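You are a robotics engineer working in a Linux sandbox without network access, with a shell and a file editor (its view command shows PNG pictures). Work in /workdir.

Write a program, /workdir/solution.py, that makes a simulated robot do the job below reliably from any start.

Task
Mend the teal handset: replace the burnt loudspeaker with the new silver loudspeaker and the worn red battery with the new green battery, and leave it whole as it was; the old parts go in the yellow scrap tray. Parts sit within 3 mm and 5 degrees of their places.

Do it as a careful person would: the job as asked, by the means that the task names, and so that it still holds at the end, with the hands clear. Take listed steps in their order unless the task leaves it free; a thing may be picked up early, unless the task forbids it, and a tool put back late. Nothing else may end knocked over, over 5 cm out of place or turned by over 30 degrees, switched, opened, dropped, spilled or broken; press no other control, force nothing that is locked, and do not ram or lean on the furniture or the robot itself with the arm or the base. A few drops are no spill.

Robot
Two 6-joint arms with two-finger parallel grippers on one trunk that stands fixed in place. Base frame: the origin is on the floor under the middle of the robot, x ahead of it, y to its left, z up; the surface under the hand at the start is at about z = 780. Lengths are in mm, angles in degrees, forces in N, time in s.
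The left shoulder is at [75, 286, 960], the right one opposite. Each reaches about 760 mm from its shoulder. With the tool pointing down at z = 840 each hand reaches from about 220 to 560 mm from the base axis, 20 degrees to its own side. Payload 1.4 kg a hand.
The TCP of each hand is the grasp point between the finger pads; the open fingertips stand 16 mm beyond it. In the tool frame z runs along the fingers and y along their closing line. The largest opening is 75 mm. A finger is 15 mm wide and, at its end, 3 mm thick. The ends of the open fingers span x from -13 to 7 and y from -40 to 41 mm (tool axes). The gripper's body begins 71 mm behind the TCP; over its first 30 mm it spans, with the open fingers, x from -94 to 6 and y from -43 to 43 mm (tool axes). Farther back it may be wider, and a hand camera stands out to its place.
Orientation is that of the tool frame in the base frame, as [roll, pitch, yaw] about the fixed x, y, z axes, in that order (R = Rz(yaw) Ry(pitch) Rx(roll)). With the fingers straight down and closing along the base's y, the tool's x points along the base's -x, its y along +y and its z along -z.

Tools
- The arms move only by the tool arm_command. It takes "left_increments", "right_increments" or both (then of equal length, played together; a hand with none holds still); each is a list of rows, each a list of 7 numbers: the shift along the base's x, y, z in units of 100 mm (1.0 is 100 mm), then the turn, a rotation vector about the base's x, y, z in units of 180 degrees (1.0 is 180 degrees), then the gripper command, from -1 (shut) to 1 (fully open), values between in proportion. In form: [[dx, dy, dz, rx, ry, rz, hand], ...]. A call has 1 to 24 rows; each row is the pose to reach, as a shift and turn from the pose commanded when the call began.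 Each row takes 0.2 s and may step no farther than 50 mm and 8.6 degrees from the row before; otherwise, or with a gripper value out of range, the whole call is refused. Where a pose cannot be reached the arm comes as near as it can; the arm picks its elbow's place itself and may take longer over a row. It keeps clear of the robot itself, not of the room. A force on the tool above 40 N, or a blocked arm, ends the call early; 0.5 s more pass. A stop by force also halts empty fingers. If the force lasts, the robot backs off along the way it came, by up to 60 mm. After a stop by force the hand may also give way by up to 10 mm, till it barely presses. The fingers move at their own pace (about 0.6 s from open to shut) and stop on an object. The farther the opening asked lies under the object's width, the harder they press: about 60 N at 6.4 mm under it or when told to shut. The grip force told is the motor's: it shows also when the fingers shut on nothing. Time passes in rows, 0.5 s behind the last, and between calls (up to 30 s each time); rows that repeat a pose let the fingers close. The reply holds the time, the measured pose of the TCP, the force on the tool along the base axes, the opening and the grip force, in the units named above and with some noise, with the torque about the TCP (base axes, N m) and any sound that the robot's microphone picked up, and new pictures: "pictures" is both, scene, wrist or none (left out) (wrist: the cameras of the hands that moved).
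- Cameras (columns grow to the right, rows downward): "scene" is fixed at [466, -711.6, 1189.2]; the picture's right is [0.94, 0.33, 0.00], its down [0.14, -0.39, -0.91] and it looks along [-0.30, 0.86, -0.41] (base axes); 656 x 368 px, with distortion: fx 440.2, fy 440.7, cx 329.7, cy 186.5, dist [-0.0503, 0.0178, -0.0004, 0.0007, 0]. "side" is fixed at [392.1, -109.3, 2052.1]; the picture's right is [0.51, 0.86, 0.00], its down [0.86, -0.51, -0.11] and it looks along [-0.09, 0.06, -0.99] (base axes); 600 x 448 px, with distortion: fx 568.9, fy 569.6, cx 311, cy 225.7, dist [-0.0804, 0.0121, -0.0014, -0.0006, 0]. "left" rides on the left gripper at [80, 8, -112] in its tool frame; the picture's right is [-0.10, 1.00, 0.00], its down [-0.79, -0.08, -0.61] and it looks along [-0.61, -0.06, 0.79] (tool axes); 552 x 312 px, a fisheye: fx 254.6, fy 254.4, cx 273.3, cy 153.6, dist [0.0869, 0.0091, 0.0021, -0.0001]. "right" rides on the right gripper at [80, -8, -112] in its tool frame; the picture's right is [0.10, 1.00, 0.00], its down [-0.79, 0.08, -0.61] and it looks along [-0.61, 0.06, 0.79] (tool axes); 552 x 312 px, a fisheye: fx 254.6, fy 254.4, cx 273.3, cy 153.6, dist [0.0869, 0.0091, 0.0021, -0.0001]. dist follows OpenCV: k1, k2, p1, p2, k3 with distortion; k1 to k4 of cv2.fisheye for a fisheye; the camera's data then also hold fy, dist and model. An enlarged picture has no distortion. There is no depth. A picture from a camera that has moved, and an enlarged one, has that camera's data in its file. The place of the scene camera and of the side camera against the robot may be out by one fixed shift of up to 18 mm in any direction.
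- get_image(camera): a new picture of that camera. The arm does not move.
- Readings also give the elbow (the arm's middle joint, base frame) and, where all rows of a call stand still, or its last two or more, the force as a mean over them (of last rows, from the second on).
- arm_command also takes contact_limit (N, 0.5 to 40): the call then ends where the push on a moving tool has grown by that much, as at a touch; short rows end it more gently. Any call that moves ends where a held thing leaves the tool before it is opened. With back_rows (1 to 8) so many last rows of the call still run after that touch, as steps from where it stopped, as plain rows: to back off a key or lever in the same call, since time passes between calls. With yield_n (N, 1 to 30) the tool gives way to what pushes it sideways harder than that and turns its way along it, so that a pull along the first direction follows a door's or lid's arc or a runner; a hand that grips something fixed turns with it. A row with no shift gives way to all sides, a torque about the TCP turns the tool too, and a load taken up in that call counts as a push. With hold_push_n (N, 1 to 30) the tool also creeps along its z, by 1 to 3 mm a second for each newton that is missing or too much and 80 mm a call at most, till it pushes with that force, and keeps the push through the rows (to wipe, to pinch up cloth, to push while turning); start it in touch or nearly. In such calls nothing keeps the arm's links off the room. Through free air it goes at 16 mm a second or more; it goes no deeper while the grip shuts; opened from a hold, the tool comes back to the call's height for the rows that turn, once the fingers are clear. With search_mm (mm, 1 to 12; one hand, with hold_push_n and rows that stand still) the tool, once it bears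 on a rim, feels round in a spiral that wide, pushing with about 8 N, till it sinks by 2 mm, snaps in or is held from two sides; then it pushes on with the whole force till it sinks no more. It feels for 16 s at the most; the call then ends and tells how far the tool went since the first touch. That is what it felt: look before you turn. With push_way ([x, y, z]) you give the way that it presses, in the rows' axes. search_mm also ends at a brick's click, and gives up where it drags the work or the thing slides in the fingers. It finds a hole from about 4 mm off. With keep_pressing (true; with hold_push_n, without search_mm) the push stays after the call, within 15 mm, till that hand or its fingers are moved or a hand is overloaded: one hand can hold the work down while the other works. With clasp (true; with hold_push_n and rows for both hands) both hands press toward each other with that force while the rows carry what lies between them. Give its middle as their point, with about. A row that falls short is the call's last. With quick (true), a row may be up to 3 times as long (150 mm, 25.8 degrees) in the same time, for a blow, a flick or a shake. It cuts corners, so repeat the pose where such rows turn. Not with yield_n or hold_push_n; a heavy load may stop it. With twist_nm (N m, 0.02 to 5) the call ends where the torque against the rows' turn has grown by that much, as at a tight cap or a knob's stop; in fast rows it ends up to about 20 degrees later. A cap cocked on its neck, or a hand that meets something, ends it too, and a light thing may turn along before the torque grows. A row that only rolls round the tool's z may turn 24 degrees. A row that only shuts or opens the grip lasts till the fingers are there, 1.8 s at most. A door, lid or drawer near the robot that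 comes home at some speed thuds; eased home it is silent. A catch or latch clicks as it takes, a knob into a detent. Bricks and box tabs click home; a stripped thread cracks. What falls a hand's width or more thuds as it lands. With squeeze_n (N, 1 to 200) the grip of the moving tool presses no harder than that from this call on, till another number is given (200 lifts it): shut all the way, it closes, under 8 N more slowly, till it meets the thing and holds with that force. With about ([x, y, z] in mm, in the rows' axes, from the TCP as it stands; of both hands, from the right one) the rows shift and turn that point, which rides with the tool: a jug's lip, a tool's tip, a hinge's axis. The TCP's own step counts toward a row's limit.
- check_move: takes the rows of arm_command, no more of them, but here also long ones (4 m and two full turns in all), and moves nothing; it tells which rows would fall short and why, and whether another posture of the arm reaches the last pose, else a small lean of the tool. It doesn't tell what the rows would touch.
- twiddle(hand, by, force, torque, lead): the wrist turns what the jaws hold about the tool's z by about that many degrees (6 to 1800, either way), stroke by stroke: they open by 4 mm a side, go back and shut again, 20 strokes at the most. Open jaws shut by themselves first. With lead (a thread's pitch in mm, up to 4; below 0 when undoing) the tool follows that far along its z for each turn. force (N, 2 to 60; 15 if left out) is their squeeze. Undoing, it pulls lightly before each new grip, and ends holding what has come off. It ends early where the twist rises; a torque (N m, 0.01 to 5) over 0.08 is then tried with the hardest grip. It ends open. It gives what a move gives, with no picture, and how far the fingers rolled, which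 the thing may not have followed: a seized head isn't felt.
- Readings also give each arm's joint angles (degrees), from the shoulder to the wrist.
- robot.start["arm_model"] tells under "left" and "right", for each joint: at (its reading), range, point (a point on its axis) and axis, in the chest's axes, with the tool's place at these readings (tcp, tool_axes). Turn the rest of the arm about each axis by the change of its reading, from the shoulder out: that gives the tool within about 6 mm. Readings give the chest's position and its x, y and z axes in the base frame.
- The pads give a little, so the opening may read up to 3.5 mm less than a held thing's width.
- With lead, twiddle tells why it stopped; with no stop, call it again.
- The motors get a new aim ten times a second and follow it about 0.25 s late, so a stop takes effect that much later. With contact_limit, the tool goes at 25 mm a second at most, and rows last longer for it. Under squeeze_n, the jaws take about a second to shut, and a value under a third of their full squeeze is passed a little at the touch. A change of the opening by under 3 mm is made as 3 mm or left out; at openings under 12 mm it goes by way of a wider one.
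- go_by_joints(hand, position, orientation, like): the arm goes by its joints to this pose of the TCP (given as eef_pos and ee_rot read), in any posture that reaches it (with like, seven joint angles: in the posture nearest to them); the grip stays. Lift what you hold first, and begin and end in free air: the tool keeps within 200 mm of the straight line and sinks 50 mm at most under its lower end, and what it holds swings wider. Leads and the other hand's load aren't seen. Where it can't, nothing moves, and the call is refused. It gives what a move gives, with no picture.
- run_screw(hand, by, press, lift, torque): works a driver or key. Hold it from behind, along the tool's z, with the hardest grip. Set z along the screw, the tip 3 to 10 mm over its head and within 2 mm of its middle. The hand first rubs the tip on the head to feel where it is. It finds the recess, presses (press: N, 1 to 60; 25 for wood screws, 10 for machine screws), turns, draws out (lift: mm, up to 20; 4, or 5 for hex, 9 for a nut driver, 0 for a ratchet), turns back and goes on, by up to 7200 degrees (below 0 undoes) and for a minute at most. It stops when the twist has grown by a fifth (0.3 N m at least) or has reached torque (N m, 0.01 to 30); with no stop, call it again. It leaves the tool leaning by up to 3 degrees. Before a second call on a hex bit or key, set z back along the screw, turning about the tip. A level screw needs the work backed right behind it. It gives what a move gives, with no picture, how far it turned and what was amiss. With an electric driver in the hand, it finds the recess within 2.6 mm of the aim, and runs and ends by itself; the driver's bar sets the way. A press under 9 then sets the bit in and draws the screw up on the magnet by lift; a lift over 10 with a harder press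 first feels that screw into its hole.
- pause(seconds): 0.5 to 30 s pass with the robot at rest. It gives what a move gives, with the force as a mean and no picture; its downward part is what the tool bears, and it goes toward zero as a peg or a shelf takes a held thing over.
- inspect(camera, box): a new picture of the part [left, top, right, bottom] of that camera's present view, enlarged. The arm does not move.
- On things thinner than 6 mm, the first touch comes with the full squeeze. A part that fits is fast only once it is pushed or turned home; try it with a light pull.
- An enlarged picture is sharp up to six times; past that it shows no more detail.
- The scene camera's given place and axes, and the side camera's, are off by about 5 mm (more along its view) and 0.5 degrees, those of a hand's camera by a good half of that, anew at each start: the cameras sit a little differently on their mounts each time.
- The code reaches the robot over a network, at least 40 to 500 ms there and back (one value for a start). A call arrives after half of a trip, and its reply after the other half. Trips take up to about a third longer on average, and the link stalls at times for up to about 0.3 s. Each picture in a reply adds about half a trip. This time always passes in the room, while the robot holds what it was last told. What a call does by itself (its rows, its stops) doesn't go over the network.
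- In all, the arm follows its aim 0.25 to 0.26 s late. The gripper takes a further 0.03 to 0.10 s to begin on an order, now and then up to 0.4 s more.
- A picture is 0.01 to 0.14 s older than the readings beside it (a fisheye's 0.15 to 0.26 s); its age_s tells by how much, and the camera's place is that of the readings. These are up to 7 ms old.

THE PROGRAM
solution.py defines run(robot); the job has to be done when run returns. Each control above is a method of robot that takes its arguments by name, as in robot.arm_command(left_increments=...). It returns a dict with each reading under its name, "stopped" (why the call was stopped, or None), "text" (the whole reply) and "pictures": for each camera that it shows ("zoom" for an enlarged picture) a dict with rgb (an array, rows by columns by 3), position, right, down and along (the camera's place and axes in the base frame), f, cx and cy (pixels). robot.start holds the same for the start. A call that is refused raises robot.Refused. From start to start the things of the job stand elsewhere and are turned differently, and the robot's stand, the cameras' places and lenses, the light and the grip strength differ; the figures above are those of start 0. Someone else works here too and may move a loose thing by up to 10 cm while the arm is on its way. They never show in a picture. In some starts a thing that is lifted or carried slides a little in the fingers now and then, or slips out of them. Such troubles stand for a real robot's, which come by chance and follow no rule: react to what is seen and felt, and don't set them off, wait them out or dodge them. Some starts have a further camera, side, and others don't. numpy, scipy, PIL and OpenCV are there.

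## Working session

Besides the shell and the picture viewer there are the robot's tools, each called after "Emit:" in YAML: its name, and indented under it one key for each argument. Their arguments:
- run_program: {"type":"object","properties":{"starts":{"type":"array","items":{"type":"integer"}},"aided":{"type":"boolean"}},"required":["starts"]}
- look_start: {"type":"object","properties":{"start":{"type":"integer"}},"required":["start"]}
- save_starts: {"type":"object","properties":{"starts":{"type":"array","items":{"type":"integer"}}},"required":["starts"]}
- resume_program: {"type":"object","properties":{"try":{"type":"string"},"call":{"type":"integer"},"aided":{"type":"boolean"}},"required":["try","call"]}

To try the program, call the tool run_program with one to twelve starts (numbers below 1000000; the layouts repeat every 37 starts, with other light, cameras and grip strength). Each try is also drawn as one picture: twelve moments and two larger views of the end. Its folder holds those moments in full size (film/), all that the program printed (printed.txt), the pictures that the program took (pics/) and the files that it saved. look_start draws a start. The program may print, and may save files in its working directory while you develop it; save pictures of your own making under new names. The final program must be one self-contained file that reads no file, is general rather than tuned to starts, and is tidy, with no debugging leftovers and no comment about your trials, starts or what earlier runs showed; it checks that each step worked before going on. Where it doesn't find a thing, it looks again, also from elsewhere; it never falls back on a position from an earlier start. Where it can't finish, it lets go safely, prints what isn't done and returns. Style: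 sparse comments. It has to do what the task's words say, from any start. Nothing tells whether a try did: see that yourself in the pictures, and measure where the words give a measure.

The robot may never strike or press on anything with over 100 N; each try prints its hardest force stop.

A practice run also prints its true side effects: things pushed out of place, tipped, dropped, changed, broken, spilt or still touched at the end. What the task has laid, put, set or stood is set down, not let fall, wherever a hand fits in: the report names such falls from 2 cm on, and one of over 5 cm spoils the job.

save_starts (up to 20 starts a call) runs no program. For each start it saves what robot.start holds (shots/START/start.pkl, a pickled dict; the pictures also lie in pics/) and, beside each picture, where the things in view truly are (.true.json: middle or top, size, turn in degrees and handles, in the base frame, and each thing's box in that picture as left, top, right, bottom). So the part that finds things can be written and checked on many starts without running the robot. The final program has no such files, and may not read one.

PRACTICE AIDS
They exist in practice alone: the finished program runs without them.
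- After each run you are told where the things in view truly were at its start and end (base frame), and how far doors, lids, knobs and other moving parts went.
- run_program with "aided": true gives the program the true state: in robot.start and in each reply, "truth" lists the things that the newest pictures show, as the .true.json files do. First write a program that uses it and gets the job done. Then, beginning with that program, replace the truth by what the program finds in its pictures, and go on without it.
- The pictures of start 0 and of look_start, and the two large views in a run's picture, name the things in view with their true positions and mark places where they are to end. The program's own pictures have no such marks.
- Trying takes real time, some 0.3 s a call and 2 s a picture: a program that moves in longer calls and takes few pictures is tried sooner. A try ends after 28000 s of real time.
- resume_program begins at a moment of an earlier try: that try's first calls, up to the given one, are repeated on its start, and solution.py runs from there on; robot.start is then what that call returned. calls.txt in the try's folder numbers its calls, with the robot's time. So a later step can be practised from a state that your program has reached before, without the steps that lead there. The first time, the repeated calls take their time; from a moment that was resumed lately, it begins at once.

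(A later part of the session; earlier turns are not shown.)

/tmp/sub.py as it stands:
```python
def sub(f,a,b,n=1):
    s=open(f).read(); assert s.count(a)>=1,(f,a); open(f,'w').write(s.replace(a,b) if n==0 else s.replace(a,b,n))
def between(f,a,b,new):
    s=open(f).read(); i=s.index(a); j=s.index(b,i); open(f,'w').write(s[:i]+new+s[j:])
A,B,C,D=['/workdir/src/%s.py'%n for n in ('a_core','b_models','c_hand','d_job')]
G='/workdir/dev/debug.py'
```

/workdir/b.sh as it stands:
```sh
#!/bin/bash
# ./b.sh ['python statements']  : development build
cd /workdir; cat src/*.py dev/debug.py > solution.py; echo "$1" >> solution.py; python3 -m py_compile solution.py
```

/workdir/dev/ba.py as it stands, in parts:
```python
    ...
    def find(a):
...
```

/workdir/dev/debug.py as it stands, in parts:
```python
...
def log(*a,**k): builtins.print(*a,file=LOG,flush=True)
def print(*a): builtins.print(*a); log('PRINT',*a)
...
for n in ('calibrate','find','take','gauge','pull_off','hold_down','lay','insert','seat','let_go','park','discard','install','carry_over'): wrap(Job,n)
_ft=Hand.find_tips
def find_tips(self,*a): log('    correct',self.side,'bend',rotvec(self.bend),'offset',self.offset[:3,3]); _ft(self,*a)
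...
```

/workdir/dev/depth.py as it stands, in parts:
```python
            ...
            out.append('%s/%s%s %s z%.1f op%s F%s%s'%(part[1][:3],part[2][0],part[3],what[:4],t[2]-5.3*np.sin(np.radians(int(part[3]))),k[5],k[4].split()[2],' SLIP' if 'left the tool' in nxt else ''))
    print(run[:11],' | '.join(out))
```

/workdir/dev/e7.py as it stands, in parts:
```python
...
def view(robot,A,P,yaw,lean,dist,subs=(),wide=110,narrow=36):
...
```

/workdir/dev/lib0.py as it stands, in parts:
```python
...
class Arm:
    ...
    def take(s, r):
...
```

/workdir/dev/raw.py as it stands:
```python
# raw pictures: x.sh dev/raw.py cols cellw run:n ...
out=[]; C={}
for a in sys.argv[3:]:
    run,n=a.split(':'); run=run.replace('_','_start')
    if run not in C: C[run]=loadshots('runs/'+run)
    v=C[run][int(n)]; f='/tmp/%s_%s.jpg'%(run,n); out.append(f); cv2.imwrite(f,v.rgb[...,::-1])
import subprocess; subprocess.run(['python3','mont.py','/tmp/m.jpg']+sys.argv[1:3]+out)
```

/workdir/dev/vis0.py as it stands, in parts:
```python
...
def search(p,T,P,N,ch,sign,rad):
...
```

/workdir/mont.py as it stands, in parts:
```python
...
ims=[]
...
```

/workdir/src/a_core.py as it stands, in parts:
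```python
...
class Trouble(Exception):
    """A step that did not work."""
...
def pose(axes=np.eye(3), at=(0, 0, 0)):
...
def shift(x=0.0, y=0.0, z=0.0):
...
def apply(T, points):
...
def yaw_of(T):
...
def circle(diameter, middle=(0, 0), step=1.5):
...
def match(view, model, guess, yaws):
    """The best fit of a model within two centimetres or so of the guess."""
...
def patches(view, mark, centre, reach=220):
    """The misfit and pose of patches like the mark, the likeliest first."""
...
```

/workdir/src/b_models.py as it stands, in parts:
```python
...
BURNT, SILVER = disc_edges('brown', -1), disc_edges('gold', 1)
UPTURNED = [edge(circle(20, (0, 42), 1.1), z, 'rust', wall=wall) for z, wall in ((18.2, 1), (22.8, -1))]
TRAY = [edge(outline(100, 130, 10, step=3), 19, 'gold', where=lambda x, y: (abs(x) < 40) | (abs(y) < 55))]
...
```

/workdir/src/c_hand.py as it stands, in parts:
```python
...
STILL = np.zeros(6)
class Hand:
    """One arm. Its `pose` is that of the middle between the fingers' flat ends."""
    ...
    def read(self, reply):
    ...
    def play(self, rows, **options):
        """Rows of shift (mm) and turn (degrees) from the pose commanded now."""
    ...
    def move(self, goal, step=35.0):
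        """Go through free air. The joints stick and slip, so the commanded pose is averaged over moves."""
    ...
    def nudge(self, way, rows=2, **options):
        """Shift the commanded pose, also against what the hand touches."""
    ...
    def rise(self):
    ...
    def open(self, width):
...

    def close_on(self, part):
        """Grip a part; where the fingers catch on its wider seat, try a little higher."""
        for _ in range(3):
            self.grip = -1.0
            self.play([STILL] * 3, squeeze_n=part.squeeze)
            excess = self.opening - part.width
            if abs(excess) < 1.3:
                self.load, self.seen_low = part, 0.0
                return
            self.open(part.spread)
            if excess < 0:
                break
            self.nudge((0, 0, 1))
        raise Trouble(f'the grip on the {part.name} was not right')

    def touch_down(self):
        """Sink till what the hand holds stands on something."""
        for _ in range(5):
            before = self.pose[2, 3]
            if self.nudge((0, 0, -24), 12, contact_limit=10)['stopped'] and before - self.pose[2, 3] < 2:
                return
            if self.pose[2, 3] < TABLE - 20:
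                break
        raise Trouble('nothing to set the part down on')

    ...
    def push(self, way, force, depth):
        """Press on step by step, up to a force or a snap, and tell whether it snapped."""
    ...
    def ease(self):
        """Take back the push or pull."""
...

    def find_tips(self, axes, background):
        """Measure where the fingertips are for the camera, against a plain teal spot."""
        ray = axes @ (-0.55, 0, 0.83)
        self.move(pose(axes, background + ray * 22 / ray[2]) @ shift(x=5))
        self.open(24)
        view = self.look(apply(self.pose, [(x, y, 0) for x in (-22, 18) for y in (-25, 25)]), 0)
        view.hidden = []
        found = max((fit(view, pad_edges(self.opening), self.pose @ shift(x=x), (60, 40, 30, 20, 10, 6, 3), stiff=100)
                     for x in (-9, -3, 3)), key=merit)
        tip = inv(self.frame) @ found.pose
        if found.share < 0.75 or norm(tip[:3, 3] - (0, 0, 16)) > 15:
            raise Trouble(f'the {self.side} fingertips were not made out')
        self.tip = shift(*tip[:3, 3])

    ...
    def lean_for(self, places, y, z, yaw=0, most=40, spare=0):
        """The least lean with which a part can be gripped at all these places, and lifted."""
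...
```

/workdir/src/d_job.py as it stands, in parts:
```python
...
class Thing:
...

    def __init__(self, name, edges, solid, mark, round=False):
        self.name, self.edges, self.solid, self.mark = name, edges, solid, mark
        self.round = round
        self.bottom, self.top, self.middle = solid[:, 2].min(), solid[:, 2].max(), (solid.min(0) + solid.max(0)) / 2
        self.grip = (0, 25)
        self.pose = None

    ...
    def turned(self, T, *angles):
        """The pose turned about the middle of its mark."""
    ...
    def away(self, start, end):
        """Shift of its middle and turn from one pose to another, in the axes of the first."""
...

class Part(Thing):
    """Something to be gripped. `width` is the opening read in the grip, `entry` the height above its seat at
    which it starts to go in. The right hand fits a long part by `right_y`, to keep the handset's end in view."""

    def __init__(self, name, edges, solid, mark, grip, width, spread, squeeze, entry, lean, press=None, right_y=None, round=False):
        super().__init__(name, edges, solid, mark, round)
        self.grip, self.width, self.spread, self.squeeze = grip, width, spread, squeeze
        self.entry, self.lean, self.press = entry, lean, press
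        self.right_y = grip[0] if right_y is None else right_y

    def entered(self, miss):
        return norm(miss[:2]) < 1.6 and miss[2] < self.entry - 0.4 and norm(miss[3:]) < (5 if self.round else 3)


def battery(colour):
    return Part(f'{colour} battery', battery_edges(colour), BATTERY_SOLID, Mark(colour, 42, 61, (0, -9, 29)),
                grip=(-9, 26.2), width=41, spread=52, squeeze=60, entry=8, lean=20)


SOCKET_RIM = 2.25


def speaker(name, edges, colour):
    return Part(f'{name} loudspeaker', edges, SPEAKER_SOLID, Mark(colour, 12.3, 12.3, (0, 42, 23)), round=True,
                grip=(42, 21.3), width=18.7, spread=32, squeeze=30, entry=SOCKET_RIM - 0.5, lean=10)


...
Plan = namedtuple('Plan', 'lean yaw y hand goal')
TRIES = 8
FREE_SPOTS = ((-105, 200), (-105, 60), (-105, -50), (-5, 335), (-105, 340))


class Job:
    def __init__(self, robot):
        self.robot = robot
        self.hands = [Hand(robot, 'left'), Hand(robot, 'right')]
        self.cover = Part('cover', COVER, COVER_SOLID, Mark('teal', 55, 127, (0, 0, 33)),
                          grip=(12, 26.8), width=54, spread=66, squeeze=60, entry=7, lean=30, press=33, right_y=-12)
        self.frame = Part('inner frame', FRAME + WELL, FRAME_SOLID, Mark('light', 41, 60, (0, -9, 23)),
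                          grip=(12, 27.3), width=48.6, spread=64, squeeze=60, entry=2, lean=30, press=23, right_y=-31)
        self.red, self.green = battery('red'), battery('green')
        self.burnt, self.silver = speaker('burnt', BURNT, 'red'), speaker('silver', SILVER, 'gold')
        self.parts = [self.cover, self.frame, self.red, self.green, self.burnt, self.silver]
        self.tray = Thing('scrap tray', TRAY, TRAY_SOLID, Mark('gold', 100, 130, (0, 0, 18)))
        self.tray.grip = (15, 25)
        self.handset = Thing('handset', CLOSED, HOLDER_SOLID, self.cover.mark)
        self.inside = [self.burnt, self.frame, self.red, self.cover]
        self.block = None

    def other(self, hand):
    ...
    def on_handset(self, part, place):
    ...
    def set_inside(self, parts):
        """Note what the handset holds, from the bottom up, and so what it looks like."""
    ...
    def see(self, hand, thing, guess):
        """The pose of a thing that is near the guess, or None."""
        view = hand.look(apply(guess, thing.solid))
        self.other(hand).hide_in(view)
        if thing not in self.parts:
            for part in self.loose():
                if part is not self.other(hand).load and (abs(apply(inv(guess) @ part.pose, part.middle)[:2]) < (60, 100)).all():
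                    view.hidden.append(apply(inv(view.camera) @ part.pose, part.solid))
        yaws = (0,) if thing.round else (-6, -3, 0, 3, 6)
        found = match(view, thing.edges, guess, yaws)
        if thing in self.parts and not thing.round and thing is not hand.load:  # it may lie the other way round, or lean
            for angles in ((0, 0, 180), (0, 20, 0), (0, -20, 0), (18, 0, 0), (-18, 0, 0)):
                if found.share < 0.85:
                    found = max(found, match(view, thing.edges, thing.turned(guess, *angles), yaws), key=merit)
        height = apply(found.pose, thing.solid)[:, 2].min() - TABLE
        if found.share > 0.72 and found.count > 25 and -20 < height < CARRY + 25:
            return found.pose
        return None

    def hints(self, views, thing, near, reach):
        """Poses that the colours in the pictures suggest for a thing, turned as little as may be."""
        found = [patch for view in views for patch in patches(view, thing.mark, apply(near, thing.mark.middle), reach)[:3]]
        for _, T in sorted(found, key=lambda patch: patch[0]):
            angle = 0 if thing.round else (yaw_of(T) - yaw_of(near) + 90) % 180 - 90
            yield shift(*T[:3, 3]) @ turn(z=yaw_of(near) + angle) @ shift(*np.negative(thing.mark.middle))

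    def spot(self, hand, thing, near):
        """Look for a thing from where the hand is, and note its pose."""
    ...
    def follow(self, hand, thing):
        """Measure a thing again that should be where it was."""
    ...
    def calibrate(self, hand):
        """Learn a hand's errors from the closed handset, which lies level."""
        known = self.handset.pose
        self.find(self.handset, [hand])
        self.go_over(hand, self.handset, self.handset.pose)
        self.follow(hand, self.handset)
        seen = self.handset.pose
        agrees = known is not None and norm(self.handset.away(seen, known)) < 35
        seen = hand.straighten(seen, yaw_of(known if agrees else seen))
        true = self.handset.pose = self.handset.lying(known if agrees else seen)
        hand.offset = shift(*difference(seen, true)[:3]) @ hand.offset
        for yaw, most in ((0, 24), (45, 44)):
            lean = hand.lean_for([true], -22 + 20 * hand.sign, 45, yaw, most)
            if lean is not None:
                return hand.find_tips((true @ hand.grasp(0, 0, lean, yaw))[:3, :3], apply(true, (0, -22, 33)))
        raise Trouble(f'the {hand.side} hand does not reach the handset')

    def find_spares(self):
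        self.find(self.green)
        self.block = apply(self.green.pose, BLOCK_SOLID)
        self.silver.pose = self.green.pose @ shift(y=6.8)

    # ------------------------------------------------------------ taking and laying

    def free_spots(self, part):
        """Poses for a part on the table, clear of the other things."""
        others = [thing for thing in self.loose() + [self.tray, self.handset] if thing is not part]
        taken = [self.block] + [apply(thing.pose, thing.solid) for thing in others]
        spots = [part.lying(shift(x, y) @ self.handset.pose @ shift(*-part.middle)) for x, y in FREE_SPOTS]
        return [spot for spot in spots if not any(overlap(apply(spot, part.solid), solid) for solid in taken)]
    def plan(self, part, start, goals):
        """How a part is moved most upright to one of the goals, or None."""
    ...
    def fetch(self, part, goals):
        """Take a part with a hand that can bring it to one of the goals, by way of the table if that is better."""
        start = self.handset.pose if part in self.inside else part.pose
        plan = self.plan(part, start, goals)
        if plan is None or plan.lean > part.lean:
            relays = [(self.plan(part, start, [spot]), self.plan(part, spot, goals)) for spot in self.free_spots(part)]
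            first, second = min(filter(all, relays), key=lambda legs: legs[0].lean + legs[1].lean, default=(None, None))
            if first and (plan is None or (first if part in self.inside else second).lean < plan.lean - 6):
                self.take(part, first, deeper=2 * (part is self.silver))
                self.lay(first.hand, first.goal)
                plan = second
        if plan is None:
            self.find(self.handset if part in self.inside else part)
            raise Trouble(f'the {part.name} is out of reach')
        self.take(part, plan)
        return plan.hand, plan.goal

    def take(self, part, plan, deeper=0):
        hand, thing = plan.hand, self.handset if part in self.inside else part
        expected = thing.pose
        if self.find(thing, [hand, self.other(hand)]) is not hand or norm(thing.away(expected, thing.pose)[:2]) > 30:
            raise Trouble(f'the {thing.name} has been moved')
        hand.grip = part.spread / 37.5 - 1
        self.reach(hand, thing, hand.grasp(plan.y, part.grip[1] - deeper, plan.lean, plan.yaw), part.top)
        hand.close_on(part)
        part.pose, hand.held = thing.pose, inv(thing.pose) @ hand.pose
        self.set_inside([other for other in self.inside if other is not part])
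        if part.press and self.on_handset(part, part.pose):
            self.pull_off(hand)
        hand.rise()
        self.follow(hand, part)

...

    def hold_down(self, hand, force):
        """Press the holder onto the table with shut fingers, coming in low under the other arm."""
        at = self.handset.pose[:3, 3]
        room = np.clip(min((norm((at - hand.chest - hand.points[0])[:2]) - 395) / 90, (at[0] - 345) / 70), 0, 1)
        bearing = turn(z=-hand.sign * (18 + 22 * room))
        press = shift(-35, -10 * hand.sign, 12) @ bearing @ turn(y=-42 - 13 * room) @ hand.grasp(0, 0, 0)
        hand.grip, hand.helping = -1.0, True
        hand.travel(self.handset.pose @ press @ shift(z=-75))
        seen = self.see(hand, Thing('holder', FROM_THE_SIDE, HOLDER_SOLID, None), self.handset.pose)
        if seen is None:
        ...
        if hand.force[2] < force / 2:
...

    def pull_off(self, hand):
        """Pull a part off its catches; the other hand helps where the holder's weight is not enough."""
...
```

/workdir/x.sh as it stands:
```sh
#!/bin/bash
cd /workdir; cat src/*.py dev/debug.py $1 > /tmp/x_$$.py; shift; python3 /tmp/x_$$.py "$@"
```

View /tmp/m.jpg

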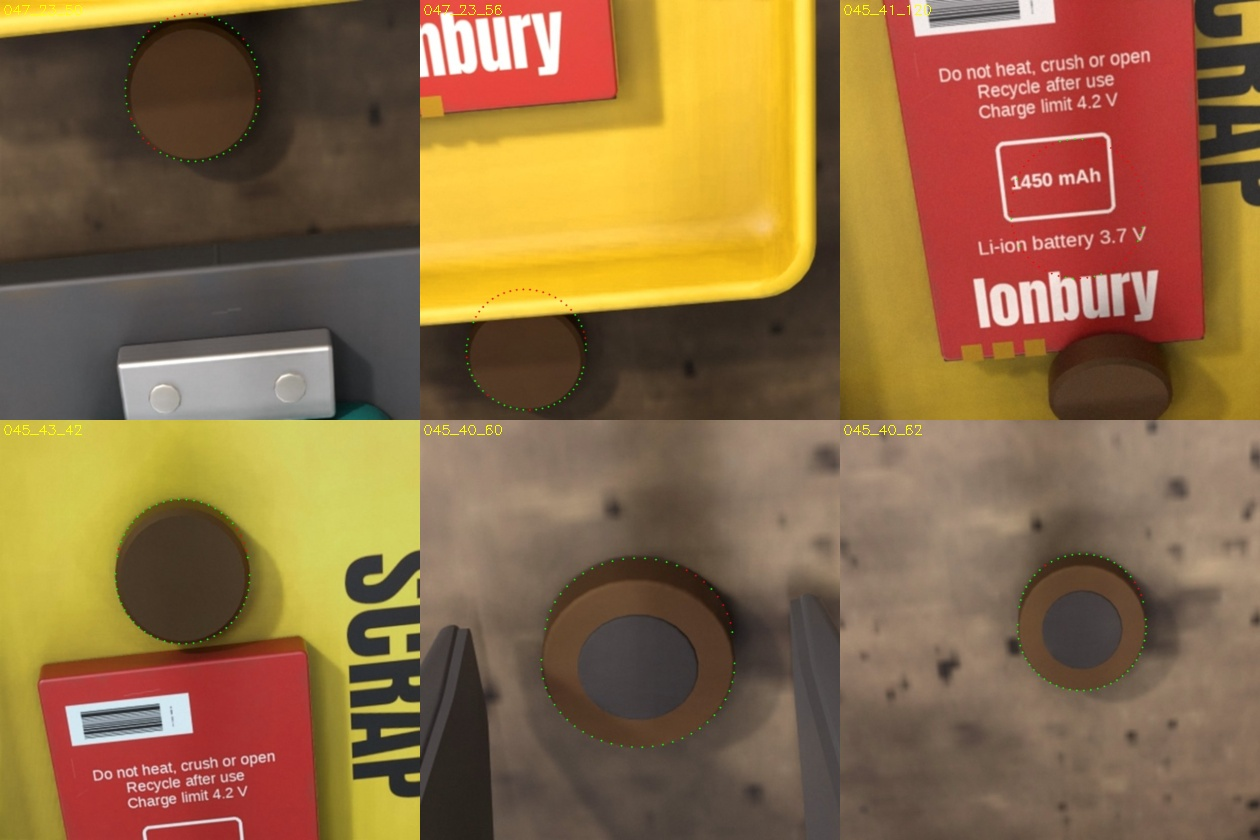

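```bash
cd /workdir && cat > /tmp/e.py <<'EOF'
exec(open('/tmp/sub.py').read())
sub(B,"circle(20, (0, 42), 1.1)","circle(19.8, (0, 42), 1.1)")
sub(D,"""    def __init__(self, name, edges, solid, mark, round=False):
        self.name, self.edges, self.solid, self.mark = name, edges, solid, mark
        self.round = round
""","""    def __init__(self, name, edges, solid, mark, disc=False):
        self.name, self.edges, self.solid, self.mark, self.disc = name, edges, solid, mark, disc
""")
between(D,"class Part(Thing):","    def entered(",'''class Part(Thing):
    """Something to be gripped. `width` is the opening read in the grip, `entry` the height above its seat at
    which it starts to go in. The right hand fits a long part by `right_y`, to keep the handset's end in view."""

    def __init__(self, name, edges, solid, mark, grip, width, spread, squeeze, entry, lean,
                 press=None, right_y=None, disc=False):
        super().__init__(name, edges, solid, mark, disc)
        self.grip, self.width, self.spread, self.squeeze = grip, width, spread, squeeze
        self.entry, self.lean, self.press = entry, lean, press
        self.right_y = grip[0] if right_y is None else right_y

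    def veer(self):
        """Have a disc taken another way round next time."""
        if self.disc:
            self.pose = self.turned(self.pose, 0, 0, 70 if yaw_of(self.pose) < 20 else -110)

''')
s=open(D).read().replace('.round','.disc').replace('round=True','disc=True'); open(D,'w').write(s)
sub(D,"""SOCKET_RIM = 2.25
""","""SOCKET_RIM = 2.25
POST = 8
""")
sub(D,"grip=(42, 21.3), width=18.7, spread=32,","grip=(42, 19.3), width=18.7, spread=33,")
sub(D,"""        height = apply(found.pose, thing.solid)""","""        if thing is self.burnt and found.share < 0.72:
            found = match(view, UPTURNED, guess, yaws)
        height = apply(found.pose, thing.solid)""")
sub(D,"""        found = [patch for view in views for patch in patches(view, thing.mark, apply(near, thing.mark.middle), reach)[:3]]
""","""        marks = [thing.mark] + [thing.mark._replace(width=20, length=20)] * (thing is self.burnt)
        centre = apply(near, thing.mark.middle)
        found = [patch for view, mark in product(views, marks) for patch in patches(view, mark, centre, reach)[:3]]
""")
sub(D,"self.take(part, first, deeper=2 * (part is self.silver))","self.take(part, first)")
sub(D,"""            self.find(self.handset if part in self.inside else part)
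            raise Trouble(f'the {part.name} is out of reach')""","""            self.find(self.handset if part in self.inside else part)
            if part not in self.inside:
                part.veer()
            raise Trouble(f'the {part.name} is out of reach')""")
between(D,"    def take(self, part, plan, deeper=0):","    def hold_down(",'''    def take(self, part, plan):
        hand, thing = plan.hand, self.handset if part in self.inside else part
        expected = thing.pose
        if self.find(thing, [hand, self.other(hand)]) is not hand or norm(thing.away(expected, thing.pose)[:2]) > 30:
            raise Trouble(f'the {thing.name} has been moved')
        hand.grip = part.spread / 37.5 - 1
        grasp = hand.grasp(plan.y, part.grip[1], plan.lean, plan.yaw)
        if part.disc and (part in self.inside or self.on_handset(part, plan.goal)):
            self.reach(hand, thing, part, grasp, STAGES[:2] + [(4, 1.5, 3)])
            self.reach(hand, thing, part, shift(z=self.sound(hand, thing, part, grasp)) @ grasp, STAGES[2:])
        else:
            self.reach(hand, thing, part, grasp, STAGES)
        hand.close_on(part)
        part.pose, hand.held = thing.pose, inv(thing.pose) @ hand.pose
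        self.set_inside([other for other in self.inside if other is not part])
        if part.press and self.on_handset(part, part.pose):
            self.pull_off(hand)
        hand.rise()
        self.follow(hand, part)

    def reach(self, hand, thing, part, grasp, stages):
        """Bring the fingers down round a part, looking again at each height.

        If they meet something on the way, anywhere below the part's top will do."""
        stages = list(stages)
        for k in range(14):
            height, aside, below = stages[0]
            hand.move(thing.pose @ shift(z=height) @ grasp, step=4 + height)
            self.follow(hand, thing)
            tips = (inv(thing.pose) @ hand.pose)[:3, 3]
            miss = tips - grasp[:3, 3] - (0, 0, height)
            stands = hand.force[2] > 5 and tips[2] < part.top - 0.7
            if norm(miss[:2]) < aside and (abs(miss[2]) < below + 0.07 * k or stands):
                stages.pop(0)
                if not stages:
                    return
            elif height < 30 and (norm(miss[:2]) > 7 or hand.force[2] > 13):
                break
        self.blocked(thing, part)

    def sound(self, hand, thing, part, grasp):
        """Stand the fingertips on the ground beside a loudspeaker, and tell how much too high they are seen there.

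        The ground is level with its underside, or lower where it lies on its post."""
        hand.push(np.array([0, 0, -2.5]), 9, 28)
        touched = hand.force[2] > 9
        self.follow(hand, thing)
        error = (inv(thing.pose) @ hand.pose - grasp)[2, 3] + part.grip[1] - part.bottom
        error += POST * (error < -2.5)
        hand.ease()
        if not touched or not -2.5 < error < 4.5:
            self.blocked(thing, part)
        return error

    def blocked(self, thing, part):
        if thing is part:
            part.veer()
        raise Trouble(f'the fingers did not get round the {part.name}')

''')
sub(D,"""TRIES = 8
""","""TRIES = 8
# Heights above a grip at which the fingers are lined up, and the miss allowed sideways and in height.
STAGES = [(30, 6, 15), (11, 3, 4), (0, 2.5, 0.65)]
""")
sub(G,"_ft=Hand.find_tips","""_sound=Job.sound
def sound(self,hand,thing,part,grasp):
    log('  * sound c%d'%CALLS[0]); e=_sound(self,hand,thing,part,grasp); log('    SOUNDED',part.name,hand.side,thing.name,'%.2f'%e); return e
Job.sound=sound
_ft=Hand.find_tips""")
EOF
python3 /tmp/e.py; sed -i 's/^    print(run/    log(run/' dev/depth.py; ./b.sh 'TRIES=5' && grep -n "round" src/*.py | grep -v "round the\|around\|ground\|rounded"
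```

```text
src/d_job.py:39:        """Have a disc taken another way round next time."""
src/d_job.py:119:        if thing in self.parts and not thing.disc and thing is not hand.load:  # it may lie the other way round, or lean
src/d_job.py:296:        """Bring the fingers down round a part, looking again at each height.
```

Emit:
run_program:
  starts: [42,48,49,50]

```text
start 42: the program ran to its end; ended at 580 s after 522 calls; force stops 0; side effects: none; picture: runs/048_start42/film.png
truly, at the start (base frame, mm): silver loudspeaker middle [348.0, -190.0, 797.0], turned -117.0 degrees; green battery middle [322.0, -241.0, 797.0], turned -117.0 degrees; teal handset middle [410.0, 0.0, 797.0], turned -90.0 degrees; inner frame middle [410.0, 0.0, 805.0], turned -90.0 degrees; teal cover middle [410.0, 0.0, 809.0], turned -90.0 degrees; yellow scrap tray top [405.0, 190.0, 784.0], turned -90.0 degrees; spares block middle [326.0, -219.0, 787.0], turned -117.0 degrees; steel phone holder middle [410.0, 0.0, 789.0], turned -90.0 degrees; yellow scrap tray middle [405.0, 190.0, 790.0], turned -90.0 degrees; speaker board middle [525.0, 0.0, 781.0], turned -90.0 degrees; soldering iron middle [565.0, 126.0, 811.0], turned 0.0 degrees; iron rest middle [565.0, 135.0, 800.0], turned -90.0 degrees
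truly, at the end (base frame, mm): silver loudspeaker middle [410.0, 42.0, 800.0], turned -90.0 degrees; green battery middle [409.0, -10.0, 806.0], turned -90.0 degrees; teal handset middle [410.0, 0.0, 797.0], turned -90.0 degrees; inner frame middle [410.0, 0.0, 805.0], turned -90.0 degrees; teal cover middle [410.0, 0.0, 809.0], turned -90.0 degrees; burnt loudspeaker middle [404.0, 231.0, 787.0], turned -90.0 degrees; worn red battery middle [404.0, 175.0, 787.0], turned -90.0 degrees; yellow scrap tray top [405.0, 190.0, 784.0], turned -90.0 degrees; spares block middle [326.0, -219.0, 787.0], turned -117.0 degrees; iron cord middle [552.0, 398.0, 786.0]; yellow scrap tray middle [405.0, 190.0, 790.0], turned -90.0 degrees; SIM adapter middle [632.0, 423.0, 781.0], turned 4.0 degrees; station heat knob middle [649.0, 414.0, 807.0], turned to -120.0 degrees (shut -120.0, open 120.0); plastic card middle [666.0, 456.0, 780.0], turned -178.0 degrees
truly, parts that move: station heat knob turns from -120 (shut) to 120 (open) degrees: -120 at the start, -120 to -120 on the way, -120 at the end; top drawer slides from 0 (shut) to 273 (open) mm: 0 at the start, 0 to 0 on the way, 0 at the end
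The handset is mended and the old parts are in the scrap tray.

start 48: the program ran to its end; ended at 656 s after 580 calls; force stops 0; side effects: none; picture: runs/048_start48/film.png
truly, at the start (base frame, mm): silver loudspeaker middle [489.0, -123.0, 797.0], turned -82.0 degrees; green battery middle [496.0, -181.0, 797.0], turned -82.0 degrees; teal handset middle [460.0, 50.0, 797.0], turned -90.0 degrees; inner frame middle [460.0, 50.0, 805.0], turned -90.0 degrees; teal cover middle [460.0, 50.0, 809.0], turned -90.0 degrees; yellow scrap tray top [455.0, 240.0, 784.0], turned -90.0 degrees; yellow scrap tray middle [455.0, 240.0, 790.0], turned -90.0 degrees; spares block middle [488.0, -160.0, 787.0], turned -82.0 degrees; steel phone holder middle [460.0, 50.0, 789.0], turned -90.0 degrees; speaker board middle [575.0, 50.0, 781.0], turned -90.0 degrees; soldering iron middle [615.0, 176.0, 811.0], turned 0.0 degrees; iron rest middle [615.0, 185.0, 800.0], turned -90.0 degrees
truly, at the end (base frame, mm): silver loudspeaker middle [460.0, 90.0, 800.0], turned -91.0 degrees; green battery middle [460.0, 39.0, 806.0], turned -90.0 degrees; teal handset middle [459.0, 49.0, 797.0], turned -90.0 degrees; inner frame middle [459.0, 49.0, 805.0], turned -90.0 degrees; teal cover middle [459.0, 49.0, 809.0], turned -90.0 degrees; burnt loudspeaker middle [456.0, 282.0, 787.0], turned -91.0 degrees; worn red battery middle [455.0, 228.0, 787.0], turned -90.0 degrees; yellow scrap tray top [455.0, 240.0, 784.0], turned -90.0 degrees; yellow scrap tray middle [455.0, 240.0, 790.0], turned -90.0 degrees; iron cord middle [602.0, 448.0, 786.0]; spares block middle [488.0, -160.0, 787.0], turned -82.0 degrees
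truly, parts that move: station heat knob turns from -120 (shut) to 120 (open) degrees: -120 at the start, -120 to -120 on the way, -120 at the end; top drawer slides from 0 (shut) to 273 (open) mm: 0 at the start, 0 to 0 on the way, 0 at the end
The handset is mended and the old parts are in the scrap tray.

start 49: the program ran to its end; ended at 70 s after 64 calls; force stops 0; side effects: none; picture: runs/048_start49/film.png
truly, at the start (base frame, mm): silver loudspeaker middle [442.0, -59.0, 797.0], turned -65.0 degrees; green battery middle [466.0, -112.0, 797.0], turned -65.0 degrees; teal handset middle [460.0, 100.0, 797.0], turned -90.0 degrees; inner frame middle [460.0, 100.0, 805.0], turned -90.0 degrees; teal cover middle [460.0, 100.0, 809.0], turned -90.0 degrees; yellow scrap tray top [455.0, 290.0, 784.0], turned -90.0 degrees; spares block middle [452.0, -94.0, 787.0], turned -65.0 degrees; steel phone holder middle [460.0, 100.0, 789.0], turned -90.0 degrees; yellow scrap tray middle [455.0, 290.0, 790.0], turned -90.0 degrees; speaker board middle [575.0, 100.0, 781.0], turned -90.0 degrees; soldering iron middle [615.0, 226.0, 811.0], turned 0.0 degrees; iron rest middle [615.0, 235.0, 800.0], turned -90.0 degrees
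truly, at the end (base frame, mm): silver loudspeaker middle [442.0, -59.0, 797.0], turned -65.0 degrees; green battery middle [466.0, -112.0, 797.0], turned -65.0 degrees; teal handset middle [460.0, 100.0, 797.0], turned -90.0 degrees; inner frame middle [460.0, 100.0, 805.0], turned -90.0 degrees; teal cover middle [460.0, 100.0, 809.0], turned -90.0 degrees; yellow scrap tray top [455.0, 290.0, 784.0], turned -90.0 degrees; yellow scrap tray middle [455.0, 290.0, 790.0], turned -90.0 degrees; iron cord middle [602.0, 498.0, 786.0]
Trouble: the right fingertips were not made out.
Trouble: the right fingertips were not made out.
Trouble: the right fingertips were not made out.
Trouble: the right fingertips were not made out.
Trouble: the right fingertips were not made out.
Not done: look at the handset with the right hand; find the spare parts; look at the handset with the left hand; find the scrap tray; take the cover off; scrap the red battery; take the inner frame off; scrap the burnt loudspeaker; fit the silver loudspeaker; fit the inner frame; fit the green battery; fit the cover.

start 50: the program ran to its end; ended at 809 s after 623 calls; force stops 0; side effects: none; picture: runs/048_start50/film.png
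truly, at the start (base frame, mm): silver loudspeaker middle [538.0, -230.0, 797.0], turned -84.0 degrees; green battery middle [545.0, -288.0, 797.0], turned -84.0 degrees; teal handset middle [460.0, -50.0, 797.0], turned -90.0 degrees; inner frame middle [460.0, -50.0, 805.0], turned -90.0 degrees; teal cover middle [460.0, -50.0, 809.0], turned -90.0 degrees; yellow scrap tray top [455.0, 140.0, 784.0], turned -90.0 degrees; yellow scrap tray middle [455.0, 140.0, 790.0], turned -90.0 degrees; steel phone holder middle [460.0, -50.0, 789.0], turned -90.0 degrees; speaker board middle [575.0, -50.0, 781.0], turned -90.0 degrees; soldering iron middle [615.0, 76.0, 811.0], turned 0.0 degrees; iron rest middle [615.0, 85.0, 800.0], turned -90.0 degrees; spares block middle [536.0, -266.0, 787.0], turned -84.0 degrees
truly, at the end (base frame, mm): silver loudspeaker middle [463.0, -7.0, 800.0], turned -92.0 degrees; green battery middle [463.0, -59.0, 806.0], turned -91.0 degrees; teal handset middle [462.0, -49.0, 797.0], turned -91.0 degrees; teal cover middle [462.0, -49.0, 809.0], turned -90.0 degrees; burnt loudspeaker middle [454.0, 184.0, 787.0], turned -88.0 degrees; worn red battery middle [454.0, 127.0, 787.0], turned -90.0 degrees; yellow scrap tray top [455.0, 140.0, 784.0], turned -90.0 degrees; spares block middle [536.0, -267.0, 787.0], turned -84.0 degrees; iron cord middle [602.0, 348.0, 786.0]; yellow scrap tray middle [455.0, 140.0, 790.0], turned -90.0 degrees
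truly, parts that move: station heat knob turns from -120 (shut) to 120 (open) degrees: -120 at the start, -120 to -120 on the way, -120 at the end; top drawer slides from 0 (shut) to 273 (open) mm: 0 at the start, 0 to 0 on the way, 0 at the end
Trouble: the burnt loudspeaker is not where it was.
The handset is mended and the old parts are in the scrap tray.
```

```bash
cd /workdir && head -30 runs/048_start49/log.txt | cut -c1-190; grep "tips v" runs/048_start49/log.txt | cut -c1-100; grep SOUNDED runs/048*/log.txt; ./x.sh dev/depth.py '048_*'; ./x.sh dev/raw.py 3 420 048_49:0 048_49:1 048_49:2 048_49:5 048_49:8 048_49:14
```

```text
STEP 0 call 0
  * let_go c0
  * calibrate c0 right
  * find c0 handset 
        c1 l t2 n9 [-15.2 290.4 -62.6] -> [260.2 479.2 185.1] F [-2.2 -2.1 -1.7] op 75.0 q110/72
        c2 pause [260.2 479.3 185.2]
        c3 r t6 n8 [ 162.4  172.9 -118.2] -> [426.1 100.3  97.9] F [4.6 4.7 0.3] op 75.0 q50/52
        c4 pause [425.8 100.3  97.7]
      see v0 c5 r handset 0.97 344 at [458.05 116.04  32.99] [ 3.05 -1.59 -2.05] moved [18.98  1.05 12.15]
        c6 r t8 n1 [17.3  0.7 -0.3] -> [442.7 101.8  97. ] F [0.7 0.8 0.1] op 75.0 q53/46
        c7 pause [442.9 101.6  97. ]
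      see v1 c8 r handset 0.97 349 at [460.06 114.65  32.82] [ 3.17 -1.57 -2.34] moved [ 2.05 -1.32 -0.15]
    correct right bend [ 1.05  3.33 -0.5 ] offset [ 0.   0.  -7.1]
        c9 r t12 n6 [  5.  -54.2 -19.1] -> [448.2  47.6  81.7] F [2.6 2.4 1.2] op 75.0 q52/58
        c10 pause [448.   46.8  80.7]
        c11 pause [448.   46.8  80.7]
        c12 r t15 n2 [0. 0. 0.] -> [448.3  47.   81.1] F [-2.8 -1.7 -0.8] op 23.6 q52/58
        c13 pause [448.3  47.   81.1]
      tips v2 0.50 [-20.09  -0.99  13.48]
      tips v2 0.68 [-3.46 -0.66  9.08]
      tips v2 0.66 [-3.42 -0.66  9.01]
PRINT Trouble: the right fingertips were not made out.
  * let_go c14
        c15 r t17 n1 [ 0.1  0.  16. ] -> [447.5  47.2  96.6] F [-5.1 -3.5 -1.1] op 23.6 q49/62
        c16 pause [447.7  47.1  96.9]
  * calibrate c16 right
  * find c16 handset 
        c17 r t20 n7 [-4.1 48.9 14. ] -> [444.2  95.6 110. ] F [-2.5 -2.5  0. ] op 75.0 q57/45
        c18 pause [444.1  95.8 110.3]
      see v3 c19 r handset 0.96 346 at [453.05 104.97  19.94] [-0.01  0.08 -2.09] moved [-1.41  1.21 -0.89]
      tips v2 0.50 [-20.09  -0.99  13.48]
      tips v2 0.68 [-3.46 -0.66  9.08]
      tips v2 0.66 [-3.42 -0.66  9.01]
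      tips v5 0.52 [-24.41  -1.13  16.05]
      tips v5 0.70 [-4.32 -0.67 10.05]
      tips v5 0.70 [-4.32 -0.67 10.04]
      tips v8 0.55 [-30.79  -1.47  22.79]
      tips v8 0.68 [-8.06 -1.01 16.79]
      tips v8 0.68 [-8.06 -1.01 16.79]
      tips v11 0.59 [-27.86  -1.23  17.78]
      tips v11 0.68 [-4.82 -0.73 11.17]
      tips v11 0.68 [-4.83 -0.73 11.19]
      tips v14 0.55 [-19.68  -0.9   15.3 ]
      tips v14 0.66 [-4.41 -0.56 11.04]
      tips v14 0.66 [-4.42 -0.56 11.05]
runs/048_start42/log.txt:    SOUNDED burnt loudspeaker left handset 0.95
runs/048_start42/log.txt:    SOUNDED silver loudspeaker right silver loudspeaker 0.98
runs/048_start48/log.txt:    SOUNDED burnt loudspeaker left handset 0.46
runs/048_start48/log.txt:    SOUNDED silver loudspeaker left silver loudspeaker 1.84
runs/048_start50/log.txt:    SOUNDED burnt loudspeaker right handset 0.94
runs/048_start50/log.txt:    SOUNDED silver loudspeaker right silver loudspeaker 1.28
048_start42 bur/l0 hand z19.9 op23.4 F0.4 | bur/l0 hand z19.9 op23.4 F0.1 | bur/l0 hand z19.9 op18.7 F2.8 | sil/r4 silv z19.9 op18.7 F-0.5
048_start48 bur/l0 hand z20.1 op23.2 F0.1 | bur/l0 hand z20.1 op18.6 F0.9 | sil/r0 silv z19.2 op18.6 F2.3 | sil/l0 silv z21.2 op18.6 F1.5
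048_start49 
048_start50 bur/r4 hand z19.8 op18.7 F1.3 | bur/r0 burn z19.8 op18.5 F0. | bur/l8 burn z20.0 op18.5 F2.2 | sil/r6 silv z20.4 op18.7 F0.7
```

View /tmp/m.jpg

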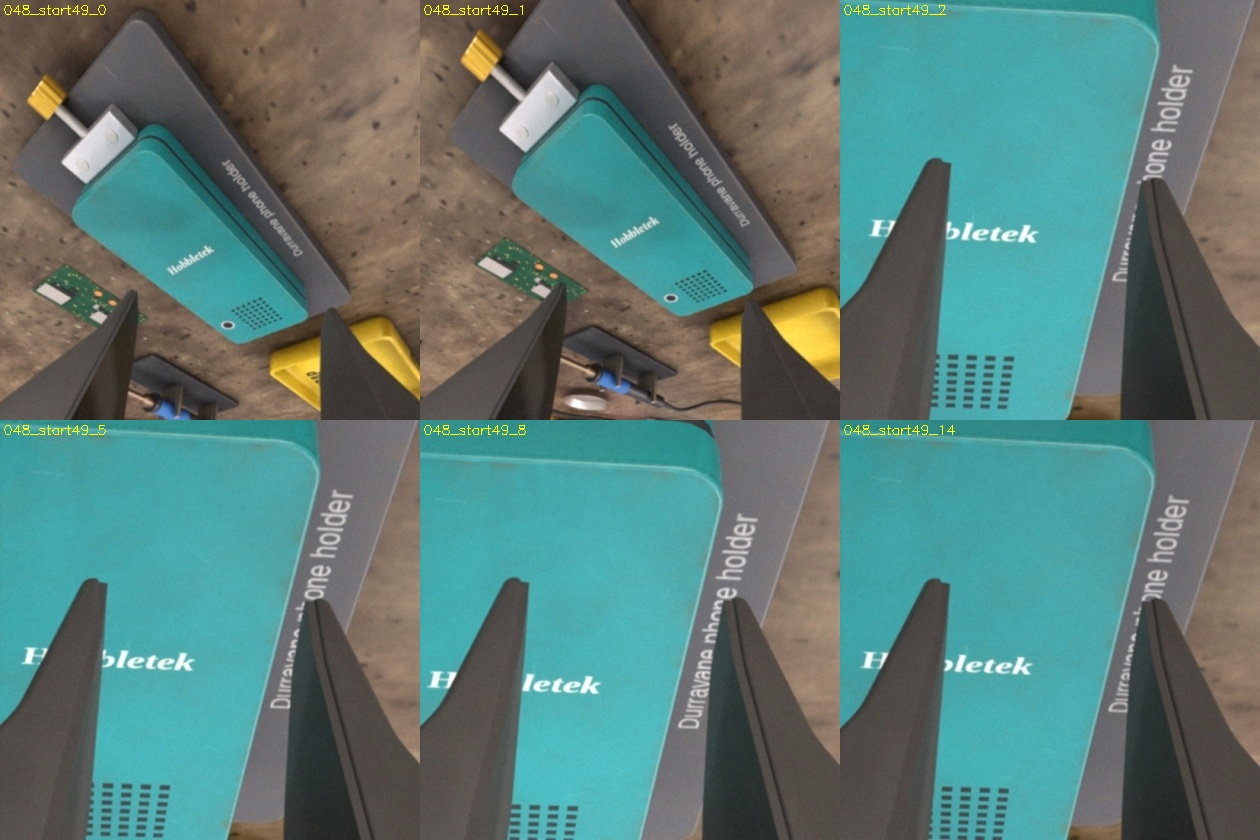

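```bash
cd /workdir && for f in runs/04[3-8]_*/log.txt; do python3 - $f <<'EOF'
import sys,re
L=open(sys.argv[1]).read().split('\n'); seq=[]
for l in L:
    k=re.search(r' n(\d+) \[(.*?)\] -> \[(.*?)\] F \[(.*?)\] op ([\d.]+)',l)
    if k and k[1]=='3' and not any(float(x) for x in k[2].split()):
        op=float(k[5]); z=float(k[3].split()[2])
        if 22<op<25: seq.append(z)
        elif seq: print(sys.argv[1][5:16],[round(x-seq[0],1) for x in seq+[z]],op); seq=[]
EOF
done; n=$(grep -n "sound c" runs/048_start42/log.txt | head -1 | cut -d: -f1); sed -n "$((n-4)),$((n+32))p" runs/048_start42/log.txt | grep -v pause | cut -c1-150
```

```text
043_start12 [0.0, 0.3, 2.2] 18.7
043_start16 [0.0, 0.8, 2.4] 18.6
043_start17 [0.0, 1.0] 18.7
044_start38 [0.0, 1.5] 18.7
046_start45 [0.0, 2.7] 18.7
046_start47 [0.0, 2.3] 18.6
048_start42 [0.0, -0.2, 1.6] 18.7
048_start48 [0.0, 1.5] 18.6
      see v31 c175 l handset 1.00 270 at [411.11   2.96  17.11] [0.17 0.35 1.63] moved [ 0.37  0.49 -0.34]
        c176 l t217 n1 [ 0.2  0.5 -7.6] -> [413.9  47.2  40.7] F [-2.6  2.2  1. ] op 32.8 q66/65
      see v32 c178 l handset 1.00 256 at [411.14   2.52  17.24] [0.13 0.36 1.62] moved [ 0.01 -0.44  0.13]
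  * sound c178
        c179 l t220 n3 [ 0.   0.  -2.5] -> [412.6  47.3  38. ] F [ 0.3  0.1 -0.1] op 32.8 q66/64
        c180 l t221 n3 [ 0.   0.  -2.5] -> [412.7  47.6  35.5] F [ 0.1 -1.2  1.1] op 32.8 q67/64
        c181 l t222 n3 [ 0.   0.  -2.5] -> [412.8  47.8  35. ] F [ 1.1 -1.9  5. ] op 32.8 q67/64
        c182 l t224 n3 [ 0.   0.  -2.5] -> [412.7  47.8  34.5] F [-2.4 -0.8  7.3] op 32.8 q67/63
        c183 l t225 n3 [ 0.   0.  -2.5] -> [412.9  48.2  34. ] F [-2.  -0.8  9.8] op 32.4 q67/63
      see v33 c185 l handset 1.00 232 at [411.21   2.77  15.83] [0.06 0.57 1.67] moved [ 0.09  0.25 -1.4 ]
        c186 l t228 n4 [-0.  -0.  12.5] -> [413.4  48.1  38.8] F [-0.9  0.2 -1.8] op 32.8 q66/64
    SOUNDED burnt loudspeaker left handset 0.95
        c187 l t229 n1 [-0.1 -0.8 -2.5] -> [413.7  47.4  38.6] F [-1.3  2.3 -0.5] op 32.8 q66/64
      see v34 c189 l handset 0.99 243 at [410.57   1.82  17.03] [0.08 0.42 1.56] moved [-0.69 -0.93  1.19]
        c190 l t232 n1 [-1.  -1.  -1.1] -> [412.8  46.5  37.4] F [0.1 0.1 0.7] op 32.8 q66/64
      see v35 c192 l handset 1.00 246 at [409.67   0.73  17.16] [0.09 0.4  1.38] moved [-0.93 -1.06  0.12]
        c193 l t235 n3 [0. 0. 0.] -> [412.4  46.2  36.9] F [0.4 0.2 0.4] op 23.4 q67/64
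        c194 l t236 n2 [0. 0. 0.] -> [412.5  46.9  36.7] F [ 0.3 -0.3  1.1] op 33.1 q67/64
        c195 l t238 n3 [0. 0. 1.] -> [413.   46.3  37.1] F [ 0.6  0.1 -0.7] op 33.1 q67/64
        c196 l t239 n3 [0. 0. 0.] -> [412.4  47.   36.7] F [0.7 0.4 0.1] op 23.4 q67/64
        c197 l t240 n2 [0. 0. 0.] -> [412.6  47.1  36.5] F [ 0.1 -0.5  0.3] op 33.1 q67/64
        c198 l t242 n3 [0. 0. 1.] -> [411.2  47.3  37.7] F [ 1.9 -0.2 -0.1] op 33.1 q67/64
        c199 l t244 n3 [0. 0. 0.] -> [412.1  47.   38.5] F [ 2.3 -1.4  2.8] op 18.7 q67/64
        c200 l t245 n3 [-0.6  0.6 25.7] -> [411.3  47.7  63.5] F [ 0.  -0.6 -0.8] op 18.7 q64/68
      see v36 c202 l burnt_loudspeaker 1.00 56 at [408.06  39.1   47.51] [0.83 0.04 1.38] moved [-0.02  0.45  0.37]
  * carry_over c202 left scrap tray 
        c203 l t249 n10 [ -7.8 186.5   0.2] -> [403.5 234.2  64.9] F [ 2.7 -0.7  0.2] op 18.7 q102/53
      see v37 c205 l burnt_loudspeaker 1.00 56 at [399.96 224.97  49.58] [-1.02  0.7   1.48] moved [-0.   -0.04  0.22]
      see v38 c206 l scrap_tray 1.00 76 at [402.33 189.71  16.11] [-0.46  1.18  1.49] moved [ 0.65  2.63 -0.81]
  * lay c206 left 
        c207 l t253 n4 [  0.8   2.6 -32.5] -> [403.9 235.7  32.7] F [-0.2 -0.3  1.3] op 18.7 q104/47
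```

```bash
cd /workdir && cat > /tmp/e.py <<'EOF'
exec(open('/tmp/sub.py').read())
sub(D,"def speaker(name, edges, colour):","def speaker(name, edges, colour, height):")
sub(D,"grip=(42, 19.3)","grip=(42, height)")
sub(D,"speaker('burnt', BURNT, 'red'), speaker('silver', SILVER, 'gold')","speaker('burnt', BURNT, 'red', 20.5), speaker('silver', SILVER, 'gold', 18.5)")
between(D,"        if part.disc and (part in self.inside or self.on_handset(part, plan.goal)):","        self.set_inside([other for",'''        if part is self.silver and self.on_handset(part, plan.goal):
            self.reach(hand, thing, part, grasp, STAGES[:2] + [(5, 1.5, 3)])
            self.reach(hand, thing, part, self.sound(hand, part, grasp), STAGES[2:])
        else:
            self.reach(hand, thing, part, grasp, STAGES)
        hand.close_on(part)
        if part is self.burnt:
            hand.deepen(part)
        part.pose, hand.held, hand.load = thing.pose, inv(thing.pose) @ hand.pose, part
        hand.ease()
''')
between(D,"    def sound(","    def blocked(",'''    def sound(self, hand, part, grasp):
        """Feel for the ground beside a loudspeaker, and set the grasp as deep as the socket's rim will allow.

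        The ground is level with its underside, or lower where it lies on its post."""
        hand.push(np.array([0, 0, -2.5]), 9, 28)
        touched = hand.force[2] > 9
        self.follow(hand, part)
        hand.ease()
        ground = (hand.held - grasp)[2, 3]
        underside = ground + POST * (ground < -4)
        if not touched or not -4 < underside < 3:
            self.blocked(part, part)
        return shift(z=underside + SOCKET_RIM) @ grasp

''')
sub(D,"""        self.follow(hand, part)
        hand.ease()
        ground = (hand.held - grasp)[2, 3]
""","""        self.follow(hand, part)
        ground = (inv(part.pose) @ hand.pose - grasp)[2, 3]
        hand.ease()
""")
between(D,"        for yaw, most in ((0, 24), (45, 44)):","    def find_spares(",'''        for yaw, most in ((0, 24), (45, 44)):
            lean = hand.lean_for([true], -22 + 20 * hand.sign, 45, yaw, most)
            if lean is not None:
                self.show_tips(hand, hand.grasp(0, 0, lean, yaw)[:3, :3])
                self.handset.pose = true
                return hand.find_tips()
        raise Trouble(f'the {hand.side} hand does not reach the handset')

    def show_tips(self, hand, axes):
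        """Hold the fingertips where the camera sees them against a plain part of the cover."""
        ray = axes @ (-0.55, 0, 0.83)
        place = pose(axes, (0, -22, 33) + ray * 22 / ray[2]) @ shift(x=5)
        hand.move(self.handset.pose @ shift(z=10) @ place)
        if not self.spot(hand, self.handset, self.handset.pose):
            raise Trouble('the handset is not where it was')
        hand.move(self.handset.pose @ place)

''')
sub(C,'''    def find_tips(self, axes, background):
        """Measure where the fingertips are for the camera, against a plain teal spot."""
        ray = axes @ (-0.55, 0, 0.83)
        self.move(pose(axes, background + ray * 22 / ray[2]) @ shift(x=5))
''','''    def find_tips(self):
        """Measure where the fingertips are for the camera, against a plain teal spot."""
''')
between(C,"    def close_on(","    def touch_down(",'''    def close_on(self, part):
        """Grip a part; where the fingers catch on its wider seat, try a little higher."""
        for _ in range(5):
            self.grip, self.seen_low = -1.0, 0.0
            self.play([STILL] * 3, squeeze_n=part.squeeze)
            excess = self.opening - part.width
            if abs(excess) < 1.3:
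                return
            self.open(part.spread)
            if excess < 0:
                break
            self.nudge((0, 0, 1))
        raise Trouble(f'the grip on the {part.name} was not right')

    def deepen(self, part):
        """Slide the grip down a part's sides till the fingertips stand on something."""
        self.open(part.width + 3.5)
        self.push(np.array([0, 0, -1.5]), 5, 9)
        self.close_on(part)

''')
between(G,"def sound(self","Job.sound=sound","""def sound(self,hand,part,grasp):
    log('  * sound c%d'%CALLS[0]); e=_sound(self,hand,part,grasp); log('    SOUNDED',part.name,hand.side,'%.2f'%((e-grasp)[2,3]+part.grip[1]-19.25)); return e
""")
EOF
python3 /tmp/e.py; ./b.sh 'TRIES=5'; sed -n '/def take/,/def hold_down/p' src/d_job.py
```

```text
    def take(self, part, plan):
        hand, thing = plan.hand, self.handset if part in self.inside else part
        expected = thing.pose
        if self.find(thing, [hand, self.other(hand)]) is not hand or norm(thing.away(expected, thing.pose)[:2]) > 30:
            raise Trouble(f'the {thing.name} has been moved')
        hand.grip = part.spread / 37.5 - 1
        grasp = hand.grasp(plan.y, part.grip[1], plan.lean, plan.yaw)
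        if part is self.silver and self.on_handset(part, plan.goal):
            self.reach(hand, thing, part, grasp, STAGES[:2] + [(5, 1.5, 3)])
            self.reach(hand, thing, part, self.sound(hand, part, grasp), STAGES[2:])
        else:
            self.reach(hand, thing, part, grasp, STAGES)
        hand.close_on(part)
        if part is self.burnt:
            hand.deepen(part)
        part.pose, hand.held, hand.load = thing.pose, inv(thing.pose) @ hand.pose, part
        hand.ease()
        self.set_inside([other for other in self.inside if other is not part])
        if part.press and self.on_handset(part, part.pose):
            self.pull_off(hand)
        hand.rise()
        self.follow(hand, part)

    def reach(self, hand, thing, part, grasp, stages):
        """Bring the fingers down round a part, looking again at each height.

        If they meet something on the way, anywhere below the part's top will do."""
        stages = list(stages)
        for k in range(14):
            height, aside, below = stages[0]
            hand.move(thing.pose @ shift(z=height) @ grasp, step=4 + height)
            self.follow(hand, thing)
            tips = (inv(thing.pose) @ hand.pose)[:3, 3]
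            miss = tips - grasp[:3, 3] - (0, 0, height)
            stands = hand.force[2] > 5 and tips[2] < part.top - 0.7
            if norm(miss[:2]) < aside and (abs(miss[2]) < below + 0.07 * k or stands):
                stages.pop(0)
                if not stages:
                    return
            elif height < 30 and (norm(miss[:2]) > 7 or hand.force[2] > 13):
                break
        self.blocked(thing, part)

    def sound(self, hand, part, grasp):
        """Feel for the ground beside a loudspeaker, and set the grasp as deep as the socket's rim will allow.

        The ground is level with its underside, or lower where it lies on its post."""
        hand.push(np.array([0, 0, -2.5]), 9, 28)
        touched = hand.force[2] > 9
        self.follow(hand, part)
        ground = (inv(part.pose) @ hand.pose - grasp)[2, 3]
        hand.ease()
        underside = ground + POST * (ground < -4)
        if not touched or not -4 < underside < 3:
            self.blocked(part, part)
        return shift(z=underside + SOCKET_RIM) @ grasp

    def blocked(self, thing, part):
        if thing is part:
            part.veer()
        raise Trouble(f'the fingers did not get round the {part.name}')

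    def hold_down(self, hand, force):
```

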